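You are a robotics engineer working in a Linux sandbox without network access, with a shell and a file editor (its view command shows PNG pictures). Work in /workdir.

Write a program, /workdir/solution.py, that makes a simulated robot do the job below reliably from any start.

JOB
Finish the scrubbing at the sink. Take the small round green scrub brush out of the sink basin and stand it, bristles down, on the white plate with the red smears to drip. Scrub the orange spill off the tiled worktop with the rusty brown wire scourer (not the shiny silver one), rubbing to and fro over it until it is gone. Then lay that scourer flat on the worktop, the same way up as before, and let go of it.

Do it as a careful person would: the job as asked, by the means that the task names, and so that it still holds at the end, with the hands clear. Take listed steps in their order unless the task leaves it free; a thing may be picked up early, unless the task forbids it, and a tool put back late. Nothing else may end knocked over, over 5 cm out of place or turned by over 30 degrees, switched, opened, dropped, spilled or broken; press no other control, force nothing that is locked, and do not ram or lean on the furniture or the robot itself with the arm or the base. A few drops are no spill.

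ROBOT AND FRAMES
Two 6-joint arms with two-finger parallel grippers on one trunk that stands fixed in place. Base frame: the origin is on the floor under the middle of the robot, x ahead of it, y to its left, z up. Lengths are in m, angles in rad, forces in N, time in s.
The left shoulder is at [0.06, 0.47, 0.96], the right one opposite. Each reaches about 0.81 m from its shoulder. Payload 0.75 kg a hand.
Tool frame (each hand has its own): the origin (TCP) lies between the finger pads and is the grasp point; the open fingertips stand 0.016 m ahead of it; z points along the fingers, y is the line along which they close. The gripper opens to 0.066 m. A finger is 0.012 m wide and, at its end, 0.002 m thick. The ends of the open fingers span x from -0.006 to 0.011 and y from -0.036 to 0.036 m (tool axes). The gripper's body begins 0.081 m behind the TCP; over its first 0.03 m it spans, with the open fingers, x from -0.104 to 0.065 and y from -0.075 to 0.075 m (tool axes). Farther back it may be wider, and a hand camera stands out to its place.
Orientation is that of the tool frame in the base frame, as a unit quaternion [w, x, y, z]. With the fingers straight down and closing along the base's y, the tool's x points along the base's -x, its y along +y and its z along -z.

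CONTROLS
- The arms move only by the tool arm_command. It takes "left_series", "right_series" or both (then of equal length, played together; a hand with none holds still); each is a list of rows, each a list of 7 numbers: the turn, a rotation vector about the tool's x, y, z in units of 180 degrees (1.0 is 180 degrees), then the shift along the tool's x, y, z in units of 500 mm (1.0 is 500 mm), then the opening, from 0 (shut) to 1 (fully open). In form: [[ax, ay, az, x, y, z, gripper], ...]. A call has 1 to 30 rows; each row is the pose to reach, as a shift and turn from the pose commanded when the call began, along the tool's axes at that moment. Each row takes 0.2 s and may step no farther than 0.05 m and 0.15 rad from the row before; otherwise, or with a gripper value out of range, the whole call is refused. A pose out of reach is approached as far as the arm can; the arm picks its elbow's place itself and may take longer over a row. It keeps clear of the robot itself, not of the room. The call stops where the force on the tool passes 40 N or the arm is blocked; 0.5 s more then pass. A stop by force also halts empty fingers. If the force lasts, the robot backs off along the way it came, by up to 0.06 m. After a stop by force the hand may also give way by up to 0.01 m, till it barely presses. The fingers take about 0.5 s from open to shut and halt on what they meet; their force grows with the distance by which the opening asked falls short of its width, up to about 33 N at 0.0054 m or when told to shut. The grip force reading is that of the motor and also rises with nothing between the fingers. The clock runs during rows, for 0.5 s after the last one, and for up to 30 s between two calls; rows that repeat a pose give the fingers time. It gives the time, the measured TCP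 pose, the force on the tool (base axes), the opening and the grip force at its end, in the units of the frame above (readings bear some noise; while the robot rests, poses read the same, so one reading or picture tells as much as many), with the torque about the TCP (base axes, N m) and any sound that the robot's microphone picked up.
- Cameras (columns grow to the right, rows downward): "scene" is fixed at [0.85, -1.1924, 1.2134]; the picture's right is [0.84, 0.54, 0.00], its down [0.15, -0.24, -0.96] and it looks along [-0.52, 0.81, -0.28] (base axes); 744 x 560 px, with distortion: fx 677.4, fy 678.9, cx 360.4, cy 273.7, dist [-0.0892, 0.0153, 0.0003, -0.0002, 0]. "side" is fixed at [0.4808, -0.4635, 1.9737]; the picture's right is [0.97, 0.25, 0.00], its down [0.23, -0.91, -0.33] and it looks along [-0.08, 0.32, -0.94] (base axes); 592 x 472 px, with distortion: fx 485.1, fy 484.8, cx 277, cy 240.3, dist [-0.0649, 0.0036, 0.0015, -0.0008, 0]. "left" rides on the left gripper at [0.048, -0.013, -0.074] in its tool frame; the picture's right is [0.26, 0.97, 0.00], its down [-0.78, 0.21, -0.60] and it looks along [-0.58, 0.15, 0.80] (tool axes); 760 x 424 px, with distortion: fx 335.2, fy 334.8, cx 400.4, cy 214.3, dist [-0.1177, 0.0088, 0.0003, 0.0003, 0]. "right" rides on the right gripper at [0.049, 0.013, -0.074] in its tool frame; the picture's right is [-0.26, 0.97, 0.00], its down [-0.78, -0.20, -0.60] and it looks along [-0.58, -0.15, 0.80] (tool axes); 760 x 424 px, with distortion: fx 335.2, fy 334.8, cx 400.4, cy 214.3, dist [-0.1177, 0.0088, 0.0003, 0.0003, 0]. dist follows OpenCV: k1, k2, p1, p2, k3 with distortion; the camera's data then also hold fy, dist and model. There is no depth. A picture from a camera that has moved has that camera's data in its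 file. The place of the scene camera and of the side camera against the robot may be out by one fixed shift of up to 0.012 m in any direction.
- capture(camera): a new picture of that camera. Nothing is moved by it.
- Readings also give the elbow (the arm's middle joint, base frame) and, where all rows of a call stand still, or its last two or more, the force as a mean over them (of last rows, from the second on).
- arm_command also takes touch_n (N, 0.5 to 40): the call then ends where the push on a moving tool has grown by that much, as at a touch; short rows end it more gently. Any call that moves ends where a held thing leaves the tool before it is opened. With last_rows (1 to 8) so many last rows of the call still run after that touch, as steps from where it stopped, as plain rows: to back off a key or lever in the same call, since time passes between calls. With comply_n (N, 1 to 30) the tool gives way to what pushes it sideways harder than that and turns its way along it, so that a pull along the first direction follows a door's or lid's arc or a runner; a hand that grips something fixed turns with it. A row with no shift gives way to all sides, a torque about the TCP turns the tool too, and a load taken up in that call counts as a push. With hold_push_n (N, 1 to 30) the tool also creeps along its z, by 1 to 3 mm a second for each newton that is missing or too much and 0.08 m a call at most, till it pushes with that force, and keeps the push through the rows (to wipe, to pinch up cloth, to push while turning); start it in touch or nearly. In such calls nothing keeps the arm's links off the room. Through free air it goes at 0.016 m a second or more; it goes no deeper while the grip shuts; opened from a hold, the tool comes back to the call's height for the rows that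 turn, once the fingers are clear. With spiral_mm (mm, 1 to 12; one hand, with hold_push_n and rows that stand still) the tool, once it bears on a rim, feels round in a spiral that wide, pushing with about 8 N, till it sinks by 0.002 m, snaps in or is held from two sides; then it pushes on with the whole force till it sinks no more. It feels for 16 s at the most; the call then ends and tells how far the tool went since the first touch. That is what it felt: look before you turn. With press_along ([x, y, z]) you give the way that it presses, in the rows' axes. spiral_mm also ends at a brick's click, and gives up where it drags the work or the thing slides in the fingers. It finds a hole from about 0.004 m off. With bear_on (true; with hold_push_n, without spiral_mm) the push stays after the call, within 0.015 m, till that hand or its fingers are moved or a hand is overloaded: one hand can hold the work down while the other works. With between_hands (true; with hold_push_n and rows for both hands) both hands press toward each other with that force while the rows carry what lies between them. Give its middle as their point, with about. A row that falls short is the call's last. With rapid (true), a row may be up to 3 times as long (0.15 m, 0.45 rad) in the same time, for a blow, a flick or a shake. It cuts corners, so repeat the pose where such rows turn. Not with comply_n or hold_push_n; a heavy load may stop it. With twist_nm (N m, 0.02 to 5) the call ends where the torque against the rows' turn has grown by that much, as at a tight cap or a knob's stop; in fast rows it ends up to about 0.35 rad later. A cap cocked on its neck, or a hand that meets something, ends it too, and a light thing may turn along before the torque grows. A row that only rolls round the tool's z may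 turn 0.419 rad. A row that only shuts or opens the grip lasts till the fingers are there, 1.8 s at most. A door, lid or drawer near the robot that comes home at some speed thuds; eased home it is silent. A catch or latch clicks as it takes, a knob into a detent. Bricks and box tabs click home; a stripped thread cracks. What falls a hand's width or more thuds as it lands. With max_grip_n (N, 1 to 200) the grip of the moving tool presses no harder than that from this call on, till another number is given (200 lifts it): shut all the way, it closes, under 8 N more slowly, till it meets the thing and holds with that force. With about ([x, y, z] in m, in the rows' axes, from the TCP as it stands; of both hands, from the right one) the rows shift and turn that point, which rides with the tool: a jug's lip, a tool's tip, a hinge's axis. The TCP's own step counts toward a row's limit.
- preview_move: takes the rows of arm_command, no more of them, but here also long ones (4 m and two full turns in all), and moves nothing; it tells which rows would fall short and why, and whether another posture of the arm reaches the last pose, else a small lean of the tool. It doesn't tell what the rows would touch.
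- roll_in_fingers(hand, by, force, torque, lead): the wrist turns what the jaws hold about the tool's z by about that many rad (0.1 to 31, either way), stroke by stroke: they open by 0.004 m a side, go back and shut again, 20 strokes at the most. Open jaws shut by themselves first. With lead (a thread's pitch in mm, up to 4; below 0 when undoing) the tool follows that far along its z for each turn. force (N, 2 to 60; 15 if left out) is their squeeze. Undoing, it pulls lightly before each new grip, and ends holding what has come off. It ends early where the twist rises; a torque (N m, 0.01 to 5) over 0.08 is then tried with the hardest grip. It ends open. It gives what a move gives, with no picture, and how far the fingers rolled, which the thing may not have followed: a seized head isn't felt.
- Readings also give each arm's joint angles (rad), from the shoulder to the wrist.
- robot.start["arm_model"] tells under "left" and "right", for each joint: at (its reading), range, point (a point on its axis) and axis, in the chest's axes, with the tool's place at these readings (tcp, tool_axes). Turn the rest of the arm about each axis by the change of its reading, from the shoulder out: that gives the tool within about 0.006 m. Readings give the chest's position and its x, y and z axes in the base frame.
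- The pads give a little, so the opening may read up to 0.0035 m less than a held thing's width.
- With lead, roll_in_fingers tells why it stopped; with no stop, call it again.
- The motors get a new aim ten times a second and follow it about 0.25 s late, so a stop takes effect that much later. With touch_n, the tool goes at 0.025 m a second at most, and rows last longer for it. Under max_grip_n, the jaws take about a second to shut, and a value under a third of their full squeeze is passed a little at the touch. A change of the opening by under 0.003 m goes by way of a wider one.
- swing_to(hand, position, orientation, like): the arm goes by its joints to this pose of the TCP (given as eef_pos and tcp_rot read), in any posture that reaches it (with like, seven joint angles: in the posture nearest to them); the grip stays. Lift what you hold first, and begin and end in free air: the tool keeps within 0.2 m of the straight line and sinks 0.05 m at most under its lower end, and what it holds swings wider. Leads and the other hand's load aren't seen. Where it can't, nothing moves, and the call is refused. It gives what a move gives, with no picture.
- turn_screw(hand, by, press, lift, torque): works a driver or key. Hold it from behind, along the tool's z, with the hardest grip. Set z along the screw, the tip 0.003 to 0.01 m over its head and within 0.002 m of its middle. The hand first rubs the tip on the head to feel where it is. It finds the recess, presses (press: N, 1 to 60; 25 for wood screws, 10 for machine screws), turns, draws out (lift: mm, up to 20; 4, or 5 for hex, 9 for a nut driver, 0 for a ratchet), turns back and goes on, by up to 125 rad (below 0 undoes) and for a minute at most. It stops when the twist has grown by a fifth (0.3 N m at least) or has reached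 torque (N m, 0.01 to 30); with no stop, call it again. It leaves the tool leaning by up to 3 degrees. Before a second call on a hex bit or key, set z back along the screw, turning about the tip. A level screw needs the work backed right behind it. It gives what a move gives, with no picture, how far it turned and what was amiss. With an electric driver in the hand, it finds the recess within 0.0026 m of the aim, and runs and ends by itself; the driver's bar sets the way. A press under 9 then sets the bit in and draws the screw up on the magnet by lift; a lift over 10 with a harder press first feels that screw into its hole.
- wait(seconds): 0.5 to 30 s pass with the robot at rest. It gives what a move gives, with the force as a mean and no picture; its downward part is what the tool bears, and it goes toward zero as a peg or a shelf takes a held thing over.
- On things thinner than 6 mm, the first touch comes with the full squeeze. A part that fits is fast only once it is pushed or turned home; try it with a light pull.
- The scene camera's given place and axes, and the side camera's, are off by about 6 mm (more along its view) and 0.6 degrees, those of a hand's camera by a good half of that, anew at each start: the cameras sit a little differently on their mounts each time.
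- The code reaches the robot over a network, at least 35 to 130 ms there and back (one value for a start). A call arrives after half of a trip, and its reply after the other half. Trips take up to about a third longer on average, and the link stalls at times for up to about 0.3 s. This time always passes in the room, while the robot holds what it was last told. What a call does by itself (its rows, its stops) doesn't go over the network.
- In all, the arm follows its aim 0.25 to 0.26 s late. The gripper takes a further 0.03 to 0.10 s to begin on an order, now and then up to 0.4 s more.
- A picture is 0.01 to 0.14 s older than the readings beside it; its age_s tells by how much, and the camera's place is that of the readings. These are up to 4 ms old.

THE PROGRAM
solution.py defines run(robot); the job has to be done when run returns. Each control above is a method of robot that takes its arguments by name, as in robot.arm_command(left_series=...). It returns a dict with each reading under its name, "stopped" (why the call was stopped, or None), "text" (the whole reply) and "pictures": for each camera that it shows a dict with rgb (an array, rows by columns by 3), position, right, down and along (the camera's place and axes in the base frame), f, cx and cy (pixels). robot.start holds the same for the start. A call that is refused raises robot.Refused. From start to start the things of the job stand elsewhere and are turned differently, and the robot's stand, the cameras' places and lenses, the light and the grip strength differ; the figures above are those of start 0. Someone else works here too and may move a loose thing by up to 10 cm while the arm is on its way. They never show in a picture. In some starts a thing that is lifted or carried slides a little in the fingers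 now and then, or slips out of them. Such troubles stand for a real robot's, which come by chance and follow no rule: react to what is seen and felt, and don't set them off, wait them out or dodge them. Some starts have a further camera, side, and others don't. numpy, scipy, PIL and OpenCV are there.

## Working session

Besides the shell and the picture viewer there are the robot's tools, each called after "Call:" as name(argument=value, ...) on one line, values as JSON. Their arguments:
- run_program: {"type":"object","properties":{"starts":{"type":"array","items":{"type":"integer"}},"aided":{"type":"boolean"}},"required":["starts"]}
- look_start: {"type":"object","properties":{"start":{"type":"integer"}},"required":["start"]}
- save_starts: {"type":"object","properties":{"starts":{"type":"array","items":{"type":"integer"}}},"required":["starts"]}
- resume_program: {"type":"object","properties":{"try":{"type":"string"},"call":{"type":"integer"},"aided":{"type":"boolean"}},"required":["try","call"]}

Start 0 reads:
time: 0.0
left_eef_pos: [0.2886, 0.0319, 1.088]
left_tcp_rot: [-0.003, 0.001, 1.0, 0.006]
left_force: [0.2, -1.2, 0.4]
left_wrist_torque: [-0.01, 0.05, -0.01]
left_grip_width: 0.066
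left_finger_force: 0.0
left_joint angles: [1.089, 0.606, 0.0, 0.571, 0.0, 1.979, 1.087]
left_elbow: [0.1619, 0.2751, 1.173]
right_eef_pos: [0.2684, -0.7693, 1.0781]
right_tcp_rot: [-0.01, 0.0, 1.0, 0.014]
right_force: [0.5, -0.5, 1.1]
right_wrist_torque: [-0.02, 0.02, -0.02]
right_grip_width: 0.066
right_finger_force: 0.0
right_joint angles: [-0.962, 0.044, 0.0, 1.459, -0.002, 1.674, -0.962]
right_elbow: [0.101, -0.5289, 1.257]
chest position: [0.0001, -0.0002, 0.9599]
chest axes: [[1.0, -0.0002, 0.0], [0.0002, 1.0, 0.0], [0.0, 0.0, 1.0]]
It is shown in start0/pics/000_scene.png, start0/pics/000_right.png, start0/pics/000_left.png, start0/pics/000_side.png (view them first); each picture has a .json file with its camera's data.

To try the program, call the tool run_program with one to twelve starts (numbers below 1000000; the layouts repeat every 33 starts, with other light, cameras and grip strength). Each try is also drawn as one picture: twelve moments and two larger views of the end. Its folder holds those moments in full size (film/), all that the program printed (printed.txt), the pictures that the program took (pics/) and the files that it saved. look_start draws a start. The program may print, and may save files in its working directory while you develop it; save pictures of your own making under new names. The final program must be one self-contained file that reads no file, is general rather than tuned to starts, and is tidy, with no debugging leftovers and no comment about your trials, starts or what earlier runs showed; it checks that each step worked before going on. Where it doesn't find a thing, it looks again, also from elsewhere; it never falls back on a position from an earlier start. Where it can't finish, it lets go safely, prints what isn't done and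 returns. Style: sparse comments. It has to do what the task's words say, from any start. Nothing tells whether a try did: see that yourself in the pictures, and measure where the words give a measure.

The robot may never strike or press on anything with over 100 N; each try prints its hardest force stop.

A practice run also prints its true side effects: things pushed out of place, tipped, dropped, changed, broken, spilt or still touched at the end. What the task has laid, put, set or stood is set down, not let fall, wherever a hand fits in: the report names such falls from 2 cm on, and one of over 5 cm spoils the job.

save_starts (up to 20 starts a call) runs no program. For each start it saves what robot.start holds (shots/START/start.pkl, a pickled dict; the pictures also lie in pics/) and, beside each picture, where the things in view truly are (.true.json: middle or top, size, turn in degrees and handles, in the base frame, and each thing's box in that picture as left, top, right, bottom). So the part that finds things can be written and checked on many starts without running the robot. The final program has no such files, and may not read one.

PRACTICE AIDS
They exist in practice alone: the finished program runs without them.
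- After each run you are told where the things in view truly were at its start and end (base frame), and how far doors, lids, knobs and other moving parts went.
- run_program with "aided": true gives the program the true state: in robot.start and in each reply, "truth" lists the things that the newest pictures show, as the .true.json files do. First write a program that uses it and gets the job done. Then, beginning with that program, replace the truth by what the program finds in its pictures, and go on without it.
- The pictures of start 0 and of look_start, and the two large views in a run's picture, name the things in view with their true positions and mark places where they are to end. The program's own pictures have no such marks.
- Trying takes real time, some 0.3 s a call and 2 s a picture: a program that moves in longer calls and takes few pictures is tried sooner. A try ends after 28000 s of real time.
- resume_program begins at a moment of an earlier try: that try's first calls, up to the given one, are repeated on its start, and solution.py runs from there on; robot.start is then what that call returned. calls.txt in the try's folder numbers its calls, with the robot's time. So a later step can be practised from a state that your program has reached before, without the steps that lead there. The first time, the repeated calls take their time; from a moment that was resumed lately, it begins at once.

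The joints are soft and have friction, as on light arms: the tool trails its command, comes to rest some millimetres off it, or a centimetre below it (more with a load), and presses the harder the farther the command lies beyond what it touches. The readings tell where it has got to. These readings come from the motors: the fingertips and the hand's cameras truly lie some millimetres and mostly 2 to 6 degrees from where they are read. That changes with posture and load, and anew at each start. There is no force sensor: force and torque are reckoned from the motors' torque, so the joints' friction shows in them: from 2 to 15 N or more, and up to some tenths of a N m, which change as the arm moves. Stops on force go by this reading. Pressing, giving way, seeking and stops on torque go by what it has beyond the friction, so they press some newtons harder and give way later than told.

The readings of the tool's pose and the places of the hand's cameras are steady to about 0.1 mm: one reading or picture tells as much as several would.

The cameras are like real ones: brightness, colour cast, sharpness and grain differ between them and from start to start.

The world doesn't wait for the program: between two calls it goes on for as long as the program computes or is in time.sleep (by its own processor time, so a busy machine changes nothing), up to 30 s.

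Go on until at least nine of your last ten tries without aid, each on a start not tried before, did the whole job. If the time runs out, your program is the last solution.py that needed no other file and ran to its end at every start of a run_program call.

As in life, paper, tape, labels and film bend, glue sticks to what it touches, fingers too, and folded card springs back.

```bash
cd /workdir; ls -laR . | head -50; for f in start0/pics/*.json; do echo $f; cat $f; echo; done; nproc; free -g; python3 -c "import cv2, scipy, numpy; print(cv2.__version__, scipy.__version__, numpy.__version__)"; pip list 2>/dev/null
```

```text
.:
total 16
drwxr-xr-x  4 agent agent 4096 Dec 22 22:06 .
drwxr-xr-x 22 root  root  4096 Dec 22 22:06 ..
drwxr-xr-x  2 agent agent 4096 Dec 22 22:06 pics
drwxr-xr-x  3 agent agent 4096 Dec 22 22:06 start0

./pics:
total 8
drwxr-xr-x 2 agent agent 4096 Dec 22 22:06 .
drwxr-xr-x 4 agent agent 4096 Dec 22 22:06 ..

./start0:
total 12
drwxr-xr-x 3 agent agent 4096 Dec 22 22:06 .
drwxr-xr-x 4 agent agent 4096 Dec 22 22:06 ..
drwxr-xr-x 2 agent agent 4096 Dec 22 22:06 pics

./start0/pics:
total 1872
drwxr-xr-x 2 agent agent   4096 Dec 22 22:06 .
drwxr-xr-x 3 agent agent   4096 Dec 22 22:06 ..
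-rw-r--r-- 1 agent agent    275 Jan  1  1970 000_left.json
-rw-r--r-- 1 agent agent 492523 Jan  1  1970 000_left.png
-rw-r--r-- 1 agent agent    277 Jan  1  1970 000_right.json
-rw-r--r-- 1 agent agent 373022 Jan  1  1970 000_right.png
-rw-r--r-- 1 agent agent    275 Jan  1  1970 000_scene.json
-rw-r--r-- 1 agent agent 614603 Jan  1  1970 000_scene.png
-rw-r--r-- 1 agent agent    277 Jan  1  1970 000_side.json
-rw-r--r-- 1 agent agent 401292 Jan  1  1970 000_side.png
start0/pics/000_left.json
{"position": [0.2399, 0.0183, 1.1622], "right": [-0.2557, 0.9666, 0.0135], "down": [0.7794, 0.1979, 0.5945], "along": [0.572, 0.1626, -0.8039], "f": 335.2, "cx": 400.4, "cy": 214.3, "fy": 334.8, "dist": [-0.1177, 0.0088, 0.0003, 0.0003, 0], "model": "radial", "age_s": 0.131}
start0/pics/000_right.json
{"position": [0.2223, -0.7589, 1.1535], "right": [0.2559, 0.9664, 0.0212], "down": [0.7871, -0.221, 0.5759], "along": [0.5613, -0.1306, -0.8173], "f": 335.2, "cx": 400.4, "cy": 214.3, "fy": 334.8, "dist": [-0.1177, 0.0088, 0.0003, 0.0003, 0], "model": "radial", "age_s": 0.117}
start0/pics/000_scene.json
{"position": [0.85, -1.1924, 1.2134], "right": [0.8401, 0.5425, 0.0], "down": [0.1523, -0.2358, -0.9598], "along": [-0.5207, 0.8063, -0.2807], "f": 677.4, "cx": 360.4, "cy": 273.7, "fy": 678.9, "dist": [-0.0892, 0.0153, 0.0003, -0.0002, 0], "model": "radial", "age_s": 0.127}
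start0/pics/000_side.json
{"position": [0.4808, -0.4635, 1.9737], "right": [0.9692, 0.2463, 0.0], "down": [0.2324, -0.9143, -0.3318], "along": [-0.0817, 0.3216, -0.9433], "f": 485.1, "cx": 277.0, "cy": 240.3, "fy": 484.8, "dist": [-0.0649, 0.0036, 0.0015, -0.0008, 0], "model": "radial", "age_s": 0.113}
2
               total        used        free      shared  buff/cache   available
Mem:               3           0           3           0           0           3
Swap:              0           0           0
4.12.0 1.16.1 2.3.5
```

View /workdir/start0/pics/000_scene.png

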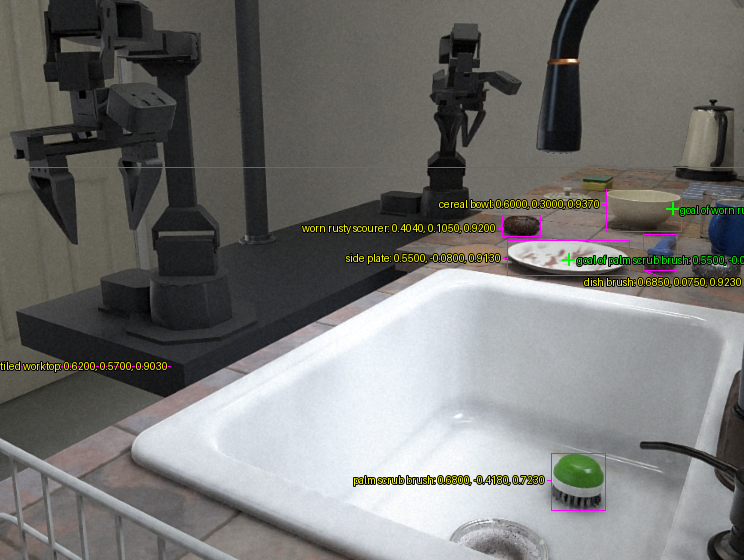

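View /workdir/start0/pics/000_side.png

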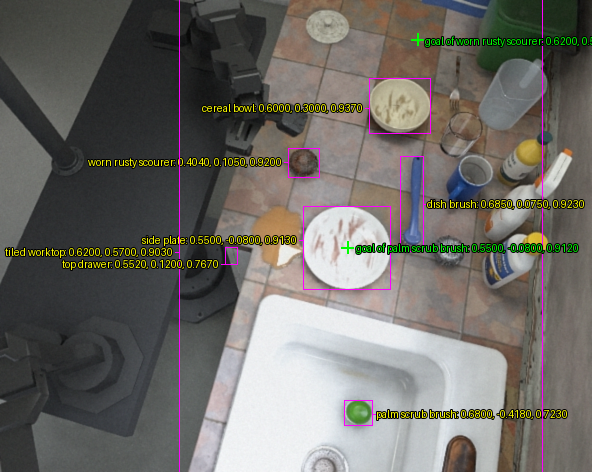

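View /workdir/start0/pics/000_left.png

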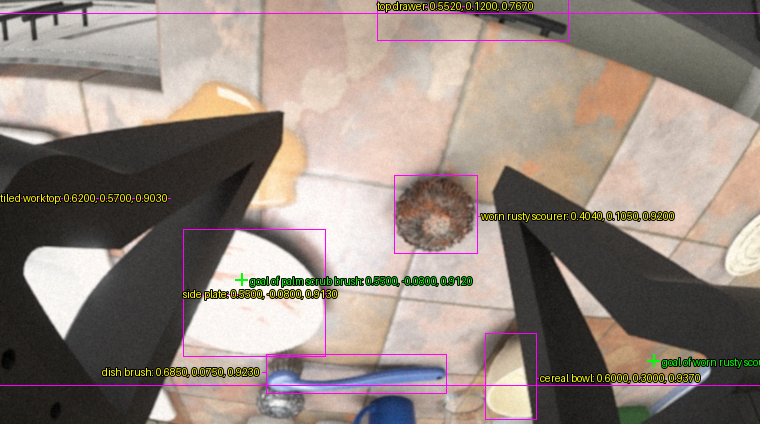

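View /workdir/start0/pics/000_right.png

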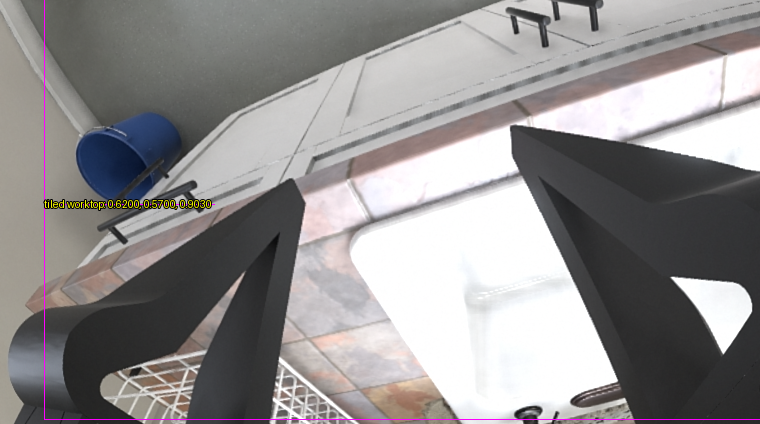

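Call:
save_starts(starts=[0,1,2,3,4,5,6,7,8,9,10,11,12,13,14,15,16,17,18,19])

```text
shots/0: start.pkl, pics/000_scene.true.json, pics/000_right.true.json, pics/000_left.true.json, pics/000_side.true.json
shots/1: start.pkl, pics/000_scene.true.json, pics/000_right.true.json, pics/000_left.true.json, pics/000_side.true.json
shots/2: start.pkl, pics/000_scene.true.json, pics/000_right.true.json, pics/000_left.true.json, pics/000_side.true.json
shots/3: start.pkl, pics/000_scene.true.json, pics/000_right.true.json, pics/000_left.true.json, pics/000_side.true.json
shots/4: start.pkl, pics/000_scene.true.json, pics/000_right.true.json, pics/000_left.true.json, pics/000_side.true.json
shots/5: start.pkl, pics/000_scene.true.json, pics/000_right.true.json, pics/000_left.true.json, pics/000_side.true.json
shots/6: start.pkl, pics/000_scene.true.json, pics/000_right.true.json, pics/000_left.true.json, pics/000_side.true.json
shots/7: start.pkl, pics/000_scene.true.json, pics/000_right.true.json, pics/000_left.true.json, pics/000_side.true.json
shots/8: start.pkl, pics/000_scene.true.json, pics/000_right.true.json, pics/000_left.true.json, pics/000_side.true.json
shots/9: start.pkl, pics/000_scene.true.json, pics/000_right.true.json, pics/000_left.true.json, pics/000_side.true.json
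shots/10: start.pkl, pics/000_scene.true.json, pics/000_right.true.json, pics/000_left.true.json, pics/000_side.true.json
shots/11: start.pkl, pics/000_scene.true.json, pics/000_right.true.json, pics/000_left.true.json, pics/000_side.true.json
shots/12: start.pkl, pics/000_scene.true.json, pics/000_right.true.json, pics/000_left.true.json, pics/000_side.true.json
shots/13: start.pkl, pics/000_scene.true.json, pics/000_right.true.json, pics/000_left.true.json, pics/000_side.true.json
shots/14: start.pkl, pics/000_scene.true.json, pics/000_right.true.json, pics/000_left.true.json, pics/000_side.true.json
shots/15: start.pkl, pics/000_scene.true.json, pics/000_right.true.json, pics/000_left.true.json, pics/000_side.true.json
shots/16: start.pkl, pics/000_scene.true.json, pics/000_right.true.json, pics/000_left.true.json, pics/000_side.true.json
shots/17: start.pkl, pics/000_scene.true.json, pics/000_right.true.json, pics/000_left.true.json, pics/000_side.true.json
shots/18: start.pkl, pics/000_scene.true.json, pics/000_right.true.json, pics/000_left.true.json, pics/000_side.true.json
shots/19: start.pkl, pics/000_scene.true.json, pics/000_right.true.json, pics/000_left.true.json, pics/000_side.true.json
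```

Call:
save_starts(starts=[20,21,22,23,24,25,26,27,28,29,30,31,32,33,34,35,36,37,38,39])

```text
shots/20: start.pkl, pics/000_scene.true.json, pics/000_right.true.json, pics/000_left.true.json, pics/000_side.true.json
shots/21: start.pkl, pics/000_scene.true.json, pics/000_right.true.json, pics/000_left.true.json, pics/000_side.true.json
shots/22: start.pkl, pics/000_scene.true.json, pics/000_right.true.json, pics/000_left.true.json, pics/000_side.true.json
shots/23: start.pkl, pics/000_scene.true.json, pics/000_right.true.json, pics/000_left.true.json, pics/000_side.true.json
shots/24: start.pkl, pics/000_scene.true.json, pics/000_right.true.json, pics/000_left.true.json, pics/000_side.true.json
shots/25: start.pkl, pics/000_scene.true.json, pics/000_right.true.json, pics/000_left.true.json, pics/000_side.true.json
shots/26: start.pkl, pics/000_scene.true.json, pics/000_right.true.json, pics/000_left.true.json, pics/000_side.true.json
shots/27: start.pkl, pics/000_scene.true.json, pics/000_right.true.json, pics/000_left.true.json, pics/000_side.true.json
shots/28: start.pkl, pics/000_scene.true.json, pics/000_right.true.json, pics/000_left.true.json, pics/000_side.true.json
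shots/29: start.pkl, pics/000_scene.true.json, pics/000_right.true.json, pics/000_left.true.json, pics/000_side.true.json
shots/30: start.pkl, pics/000_scene.true.json, pics/000_right.true.json, pics/000_left.true.json, pics/000_side.true.json
shots/31: start.pkl, pics/000_scene.true.json, pics/000_right.true.json, pics/000_left.true.json, pics/000_side.true.json
shots/32: start.pkl, pics/000_scene.true.json, pics/000_right.true.json, pics/000_left.true.json, pics/000_side.true.json
shots/33: start.pkl, pics/000_scene.true.json, pics/000_right.true.json, pics/000_left.true.json, pics/000_side.true.json
shots/34: start.pkl, pics/000_scene.true.json, pics/000_right.true.json, pics/000_left.true.json, pics/000_side.true.json
shots/35: start.pkl, pics/000_scene.true.json, pics/000_right.true.json, pics/000_left.true.json, pics/000_side.true.json
shots/36: start.pkl, pics/000_scene.true.json, pics/000_right.true.json, pics/000_left.true.json, pics/000_side.true.json
shots/37: start.pkl, pics/000_scene.true.json, pics/000_right.true.json, pics/000_left.true.json, pics/000_side.true.json
shots/38: start.pkl, pics/000_scene.true.json, pics/000_right.true.json, pics/000_left.true.json, pics/000_side.true.json
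shots/39: start.pkl, pics/000_scene.true.json, pics/000_right.true.json, pics/000_left.true.json, pics/000_side.true.json
```

```bash
cd /workdir; ls shots/0 shots/0/pics shots/1/pics; for c in scene side left right; do cat shots/0/pics/000_$c.true.json; echo; done; python3 -c "
import pickle
d=pickle.load(open('shots/0/start.pkl','rb'))
for k,v in d.items():
    if k=='pictures':
        for c,p in v.items(): print(c,{a:(b if a!='rgb' else (b.shape,b.dtype)) for a,b in p.items()})
    else: print(k,repr(v))
"
```

```text
shots/0:
pics
start.pkl

shots/0/pics:
000_left.json
000_left.png
000_left.true.json
000_right.json
000_right.png
000_right.true.json
000_scene.json
000_scene.png
000_scene.true.json
000_side.json
000_side.png
000_side.true.json

shots/1/pics:
000_left.json
000_left.png
000_left.true.json
000_right.json
000_right.png
000_right.true.json
000_scene.json
000_scene.png
000_scene.true.json
000_side.json
000_side.png
000_side.true.json
{"time_s": 0.0, "things": [{"name": "palm scrub brush", "centre": [0.68, -0.418, 0.723], "size": [0.065, 0.058, 0.054], "yaw": -172.0, "tilt": 0, "foot_top_z": [0.696, 0.75], "box": [551, 453, 605, 510]}, {"name": "side plate", "centre": [0.55, -0.08, 0.913], "size": [0.2, 0.197, 0.02], "yaw": -90.0, "tilt": 0, "foot_top_z": [0.903, 0.923], "box": [507, 240, 629, 275]}, {"name": "worn rusty scourer", "centre": [0.404, 0.105, 0.92], "size": [0.074, 0.074, 0.035], "yaw": -20.0, "tilt": 0, "foot_top_z": [0.903, 0.938], "box": [502, 215, 540, 236]}, {"name": "tiled worktop", "top": [0.62, 0.57, 0.903], "size": [1.38, 0.73], "yaw": -90.0, "box": [-30, 167, 751, 567]}, {"name": "top drawer", "centre": [0.552, 0.12, 0.767], "handles": [[0.231, 0.12, 0.787]], "moves": "slides", "axis": [-1.0, 0.0, 0.0], "now": 0.0, "shut_open": [0.0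, 0.64]}, {"name": "dish brush", "centre": [0.685, 0.075, 0.923], "size": [0.25, 0.05, 0.039], "yaw": -86.0, "tilt": 0, "foot_top_z": [0.903, 0.942], "handles": [[0.68, 0.14, 0.916]], "box": [643, 234, 677, 270]}, {"name": "cereal bowl", "centre": [0.6, 0.3, 0.937], "size": [0.15, 0.148, 0.068], "yaw": -90.0, "tilt": 0, "foot_top_z": [0.903, 0.971], "box": [606, 189, 681, 231]}]}
{"time_s": 0.0, "things": [{"name": "palm scrub brush", "centre": [0.68, -0.418, 0.723], "size": [0.065, 0.058, 0.054], "yaw": -172.0, "tilt": 0, "foot_top_z": [0.696, 0.75], "box": [344, 400, 372, 425]}, {"name": "side plate", "centre": [0.55, -0.08, 0.913], "size": [0.2, 0.197, 0.02], "yaw": -90.0, "tilt": 0, "foot_top_z": [0.903, 0.923], "box": [303, 206, 390, 289]}, {"name": "worn rusty scourer", "centre": [0.404, 0.105, 0.92], "size": [0.074, 0.074, 0.035], "yaw": -20.0, "tilt": 0, "foot_top_z": [0.903, 0.938], "box": [288, 148, 319, 177]}, {"name": "tiled worktop", "top": [0.62, 0.57, 0.903], "size": [1.38, 0.73], "yaw": -90.0, "box": [179, -22, 542, 504]}, {"name": "top drawer", "centre": [0.552, 0.12, 0.767], "handles": [[0.231, 0.12, 0.787]], "moves": "slides", "axis": [-1.0, 0.0, 0.0], "now": 0.0, "shut_open": [0.0, 0.64], "box": [225, 247, 237, 264]}, {"name": "dish brush", "centre": [0.685, 0.075, 0.923], "size": [0.25, 0.05, 0.039], "yaw": -86.0, "tilt": 0, "foot_top_z": [0.903, 0.942], "handles": [[0.68, 0.14, 0.916]], "box": [400, 156, 423, 251]}, {"name": "cereal bowl", "centre": [0.6, 0.3, 0.937], "size": [0.15, 0.148, 0.068], "yaw": -90.0, "tilt": 0, "foot_top_z": [0.903, 0.971], "box": [369, 78, 430, 133]}]}
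{"time_s": 0.0, "things": [{"name": "palm scrub brush", "centre": [0.68, -0.418, 0.723], "size": [0.065, 0.058, 0.054], "yaw": -172.0, "tilt": 0, "foot_top_z": [0.696, 0.75]}, {"name": "side plate", "centre": [0.55, -0.08, 0.913], "size": [0.2, 0.197, 0.02], "yaw": -90.0, "tilt": 0, "foot_top_z": [0.903, 0.923], "box": [183, 229, 325, 356]}, {"name": "worn rusty scourer", "centre": [0.404, 0.105, 0.92], "size": [0.074, 0.074, 0.035], "yaw": -20.0, "tilt": 0, "foot_top_z": [0.903, 0.938], "box": [394, 175, 477, 253]}, {"name": "tiled worktop", "top": [0.62, 0.57, 0.903], "size": [1.38, 0.73], "yaw": -90.0, "box": [-14, 13, 817, 385]}, {"name": "top drawer", "centre": [0.552, 0.12, 0.767], "handles": [[0.231, 0.12, 0.787]], "moves": "slides", "axis": [-1.0, 0.0, 0.0], "now": 0.0, "shut_open": [0.0, 0.64], "box": [377, -29, 568, 40]}, {"name": "dish brush", "centre": [0.685, 0.075, 0.923], "size": [0.25, 0.05, 0.039], "yaw": -86.0, "tilt": 0, "foot_top_z": [0.903, 0.942], "handles": [[0.68, 0.14, 0.916]], "box": [266, 354, 446, 393]}, {"name": "cereal bowl", "centre": [0.6, 0.3, 0.937], "size": [0.15, 0.148, 0.068], "yaw": -90.0, "tilt": 0, "foot_top_z": [0.903, 0.971], "box": [485, 333, 536, 419]}]}
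{"time_s": 0.0, "things": [{"name": "palm scrub brush", "centre": [0.68, -0.418, 0.723], "size": [0.065, 0.058, 0.054], "yaw": -172.0, "tilt": 0, "foot_top_z": [0.696, 0.75]}, {"name": "side plate", "centre": [0.55, -0.08, 0.913], "size": [0.2, 0.197, 0.02], "yaw": -90.0, "tilt": 0, "foot_top_z": [0.903, 0.923]}, {"name": "worn rusty scourer", "centre": [0.404, 0.105, 0.92], "size": [0.074, 0.074, 0.035], "yaw": -20.0, "tilt": 0, "foot_top_z": [0.903, 0.938]}, {"name": "tiled worktop", "top": [0.62, 0.57, 0.903], "size": [1.38, 0.73], "yaw": -90.0, "box": [44, -7, 814, 419]}, {"name": "top drawer", "centre": [0.552, 0.12, 0.767], "handles": [[0.231, 0.12, 0.787]], "moves": "slides", "axis": [-1.0, 0.0, 0.0], "now": 0.0, "shut_open": [0.0, 0.64]}, {"name": "dish brush", "centre": [0.685, 0.075, 0.923], "size": [0.25, 0.05, 0.039], "yaw": -86.0, "tilt": 0, "foot_top_z": [0.903, 0.942], "handles": [[0.68, 0.14, 0.916]]}, {"name": "cereal bowl", "centre": [0.6, 0.3, 0.937], "size": [0.15, 0.148, 0.068], "yaw": -90.0, "tilt": 0, "foot_top_z": [0.903, 0.971]}]}
stopped None
text 'time: 0.0\nleft_eef_pos: [0.2886, 0.0319, 1.088]\nleft_tcp_rot: [-0.003, 0.001, 1.0, 0.006]\nleft_force: [0.2, -1.2, 0.4]\nleft_wrist_torque: [-0.01, 0.05, -0.01]\nleft_grip_width: 0.066\nleft_finger_force: 0.0\nleft_joint angles: [1.089, 0.606, 0.0, 0.571, 0.0, 1.979, 1.087]\nleft_elbow: [0.1619, 0.2751, 1.173]\nright_eef_pos: [0.2684, -0.7693, 1.0781]\nright_tcp_rot: [-0.01, 0.0, 1.0, 0.014]\nright_force: [0.5, -0.5, 1.1]\nright_wrist_torque: [-0.02, 0.02, -0.02]\nright_grip_width: 0.066\nright_finger_force: 0.0\nright_joint angles: [-0.962, 0.044, 0.0, 1.459, -0.002, 1.674, -0.962]\nright_elbow: [0.101, -0.5289, 1.257]\nchest position: [0.0001, -0.0002, 0.9599]\nchest axes: [[1.0, -0.0002, 0.0], [0.0002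, 1.0, 0.0], [0.0, 0.0, 1.0]]'
time 0.0
left_eef_pos [0.2886, 0.0319, 1.088]
left_tcp_rot [-0.003, 0.001, 1.0, 0.006]
left_force [0.2, -1.2, 0.4]
left_wrist_torque [-0.01, 0.05, -0.01]
left_grip_width 0.066
left_finger_force 0.0
left_joint angles [1.089, 0.606, 0.0, 0.571, 0.0, 1.979, 1.087]
left_elbow [0.1619, 0.2751, 1.173]
right_eef_pos [0.2684, -0.7693, 1.0781]
right_tcp_rot [-0.01, 0.0, 1.0, 0.014]
right_force [0.5, -0.5, 1.1]
right_wrist_torque [-0.02, 0.02, -0.02]
right_grip_width 0.066
right_finger_force 0.0
right_joint angles [-0.962, 0.044, 0.0, 1.459, -0.002, 1.674, -0.962]
right_elbow [0.101, -0.5289, 1.257]
chest position [0.0001, -0.0002, 0.9599]
chest axes [[1.0, -0.0002, 0.0], [0.0002, 1.0, 0.0], [0.0, 0.0, 1.0]]
scene {'position': array([ 0.85  , -1.1924,  1.2134]), 'right': array([0.8401, 0.5425, 0.    ]), 'down': array([ 0.1523, -0.2358, -0.9598]), 'along': array([-0.5207,  0.8063, -0.2807]), 'f': 677.4, 'cx': 360.4, 'cy': 273.7, 'fy': 678.9, 'dist': array([-0.0892,  0.0153,  0.0003, -0.0002,  0.    ]), 'model': 'radial', 'age_s': 0.127, 'rgb': ((560, 744, 3), dtype('uint8'))}
right {'position': array([ 0.2223, -0.7589,  1.1535]), 'right': array([0.2559, 0.9664, 0.0212]), 'down': array([ 0.7871, -0.221 ,  0.5759]), 'along': array([ 0.5613, -0.1306, -0.8173]), 'f': 335.2, 'cx': 400.4, 'cy': 214.3, 'fy': 334.8, 'dist': array([-0.1177,  0.0088,  0.0003,  0.0003,  0.    ]), 'model': 'radial', 'age_s': 0.117, 'rgb': ((424, 760, 3), dtype('uint8'))}
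left {'position': array([0.2399, 0.0183, 1.1622]), 'right': array([-0.2557,  0.9666,  0.0135]), 'down': array([0.7794, 0.1979, 0.5945]), 'along': array([ 0.572 ,  0.1626, -0.8039]), 'f': 335.2, 'cx': 400.4, 'cy': 214.3, 'fy': 334.8, 'dist': array([-0.1177,  0.0088,  0.0003,  0.0003,  0.    ]), 'model': 'radial', 'age_s': 0.131, 'rgb': ((424, 760, 3), dtype('uint8'))}
side {'position': array([ 0.4808, -0.4635,  1.9737]), 'right': array([0.9692, 0.2463, 0.    ]), 'down': array([ 0.2324, -0.9143, -0.3318]), 'along': array([-0.0817,  0.3216, -0.9433]), 'f': 485.1, 'cx': 277.0, 'cy': 240.3, 'fy': 484.8, 'dist': array([-0.0649,  0.0036,  0.0015, -0.0008,  0.    ]), 'model': 'radial', 'age_s': 0.113, 'rgb': ((472, 592, 3), dtype('uint8'))}
arm_model {'left': {'at': [1.08961, 0.60633, 0.0, 0.57055, 0.0, 1.97868, 1.08804], 'range': [[-3.05433, 3.05433], [-1.81514, 1.22173], [0.0, 0.0], [0.03491, 3.10669], [-3.05433, 3.05433], [-1.8326, 2.19911], [-3.05433, 3.05433]], 'point': [[0.06, 0.47, -0.0481], [0.06, 0.47, 0.0], [0.06, 0.47, 0.0], [0.1618, 0.2751, 0.2126], [0.2472, 0.1114, 0.2894], [0.29, 0.0295, 0.3277], [0.2893, 0.0308, 0.223]], 'axis': [[0.0, 0.0, -1.0], [0.8865, 0.4628, 0.0], [0.0, 0.0, 0.0], [0.8865, 0.4628, 0.0], [-0.4273, 0.8186, -0.3838], [0.8865, 0.4628, -0.0001], [0.0066, -0.0124, 0.9999]], 'slides': [False, False, False, False, False, False, False], 'tcp': [0.2887, 0.032, 0.128], 'tool_axes': [[-1.0, 0.0007, 0.0058], [0.0008, 0.9999, 0.0124], [-0.0058, 0.0124, -0.9999]]}, 'right': {'at': [-0.96115, 0.04294, 0.0, 1.45944, -0.00105, 1.67325, -0.9622], 'range': [[-3.05433, 3.05433], [-1.81514, 1.22173], [0.0, 0.0], [0.03491, 3.10669], [-3.05433, 3.05433], [-1.8326, 2.19911], [-3.05433, 3.05433]], 'point': [[0.06, -0.47, -0.048], [0.06, -0.47, 0.0], [0.06, -0.47, 0.0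], [0.1014, -0.5293, 0.2972], [0.2157, -0.6929, 0.3108], [0.2728, -0.7747, 0.3177], [0.2707, -0.7719, 0.213]], 'axis': [[0.0, 0.0, 1.0], [0.8199, 0.5725, 0.0], [0.0, 0.0, 0.0], [0.8199, 0.5725, 0.0], [0.5712, -0.818, 0.0683], [0.8199, 0.5725, -0.0011], [-0.0204, 0.0272, -0.9994]], 'slides': [False, False, False, False, False, False, False], 'tcp': [0.2688, -0.7693, 0.118], 'tool_axes': [[-0.9998, -0.0003, 0.0196], [0.0002, 0.9996, 0.0272], [-0.0196, 0.0272, -0.9994]]}}
```

```bash
cd /workdir; mkdir -p dev; cat > dev/tab.py <<'E'
import pickle, json, glob, sys, os
import numpy as np
for s in sorted(int(x) for x in os.listdir('shots')):
    d=pickle.load(open(f'shots/{s}/start.pkl','rb'))
    T={}
    for f in glob.glob(f'shots/{s}/pics/*.true.json'):
        for t in json.load(open(f))['things']: T[t['name']]=t
    g=lambda n:(T[n].get('centre') or T[n].get('top')) if n in T else None
    print(s,'side' in d['pictures'],'B',g('palm scrub brush'),T['palm scrub brush']['size'],T['palm scrub brush']['yaw'],T['palm scrub brush']['tilt'],'P',g('side plate'),'S',g('worn rusty scourer'),T['worn rusty scourer']['size'],'W',g('tiled worktop'),T['tiled worktop']['yaw'], len(T))
for s in sorted(int(x) for x in os.listdir('shots')):
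    d=pickle.load(open(f'shots/{s}/start.pkl','rb'))
    print(s,d['left_eef_pos'],d['right_eef_pos'],d['chest position'],[(c,p['position'].round(2).tolist(),p['rgb'].shape[:2],p['f']) for c,p in d['pictures'].items() if c in('scene','side','left')])
E
python3 dev/tab.py
```

```text
0 True B [0.68, -0.418, 0.723] [0.065, 0.058, 0.054] -172.0 0 P [0.55, -0.08, 0.913] S [0.404, 0.105, 0.92] [0.074, 0.074, 0.035] W [0.62, 0.57, 0.903] -90.0 7
1 True B [0.659, -0.24, 0.723] [0.065, 0.058, 0.054] 67.0 0 P [0.55, 0.12, 0.913] S [0.476, 0.303, 0.92] [0.074, 0.074, 0.035] W [0.62, 0.77, 0.903] -90.0 6
2 True B [0.7, -0.432, 0.723] [0.065, 0.058, 0.054] 153.0 0 P [0.55, -0.08, 0.913] S [0.373, 0.2, 0.92] [0.074, 0.074, 0.035] W [0.62, 0.57, 0.903] -90.0 7Traceback (most recent call last):
  File "/workdir/dev/tab.py", line 9, in <module>
    print(s,'side' in d['pictures'],'B',g('palm scrub brush'),T['palm scrub brush']['size'],T['palm scrub brush']['yaw'],T['palm scrub brush']['tilt'],'P',g('side plate'),'S',g('worn rusty scourer'),T['worn rusty scourer']['size'],'W',g('tiled worktop'),T['tiled worktop']['yaw'], len(T))
                                                                                                                                                                                                                                                              ~^^^^^^^^^^^^^^^^^
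KeyError: 'tiled worktop'
```

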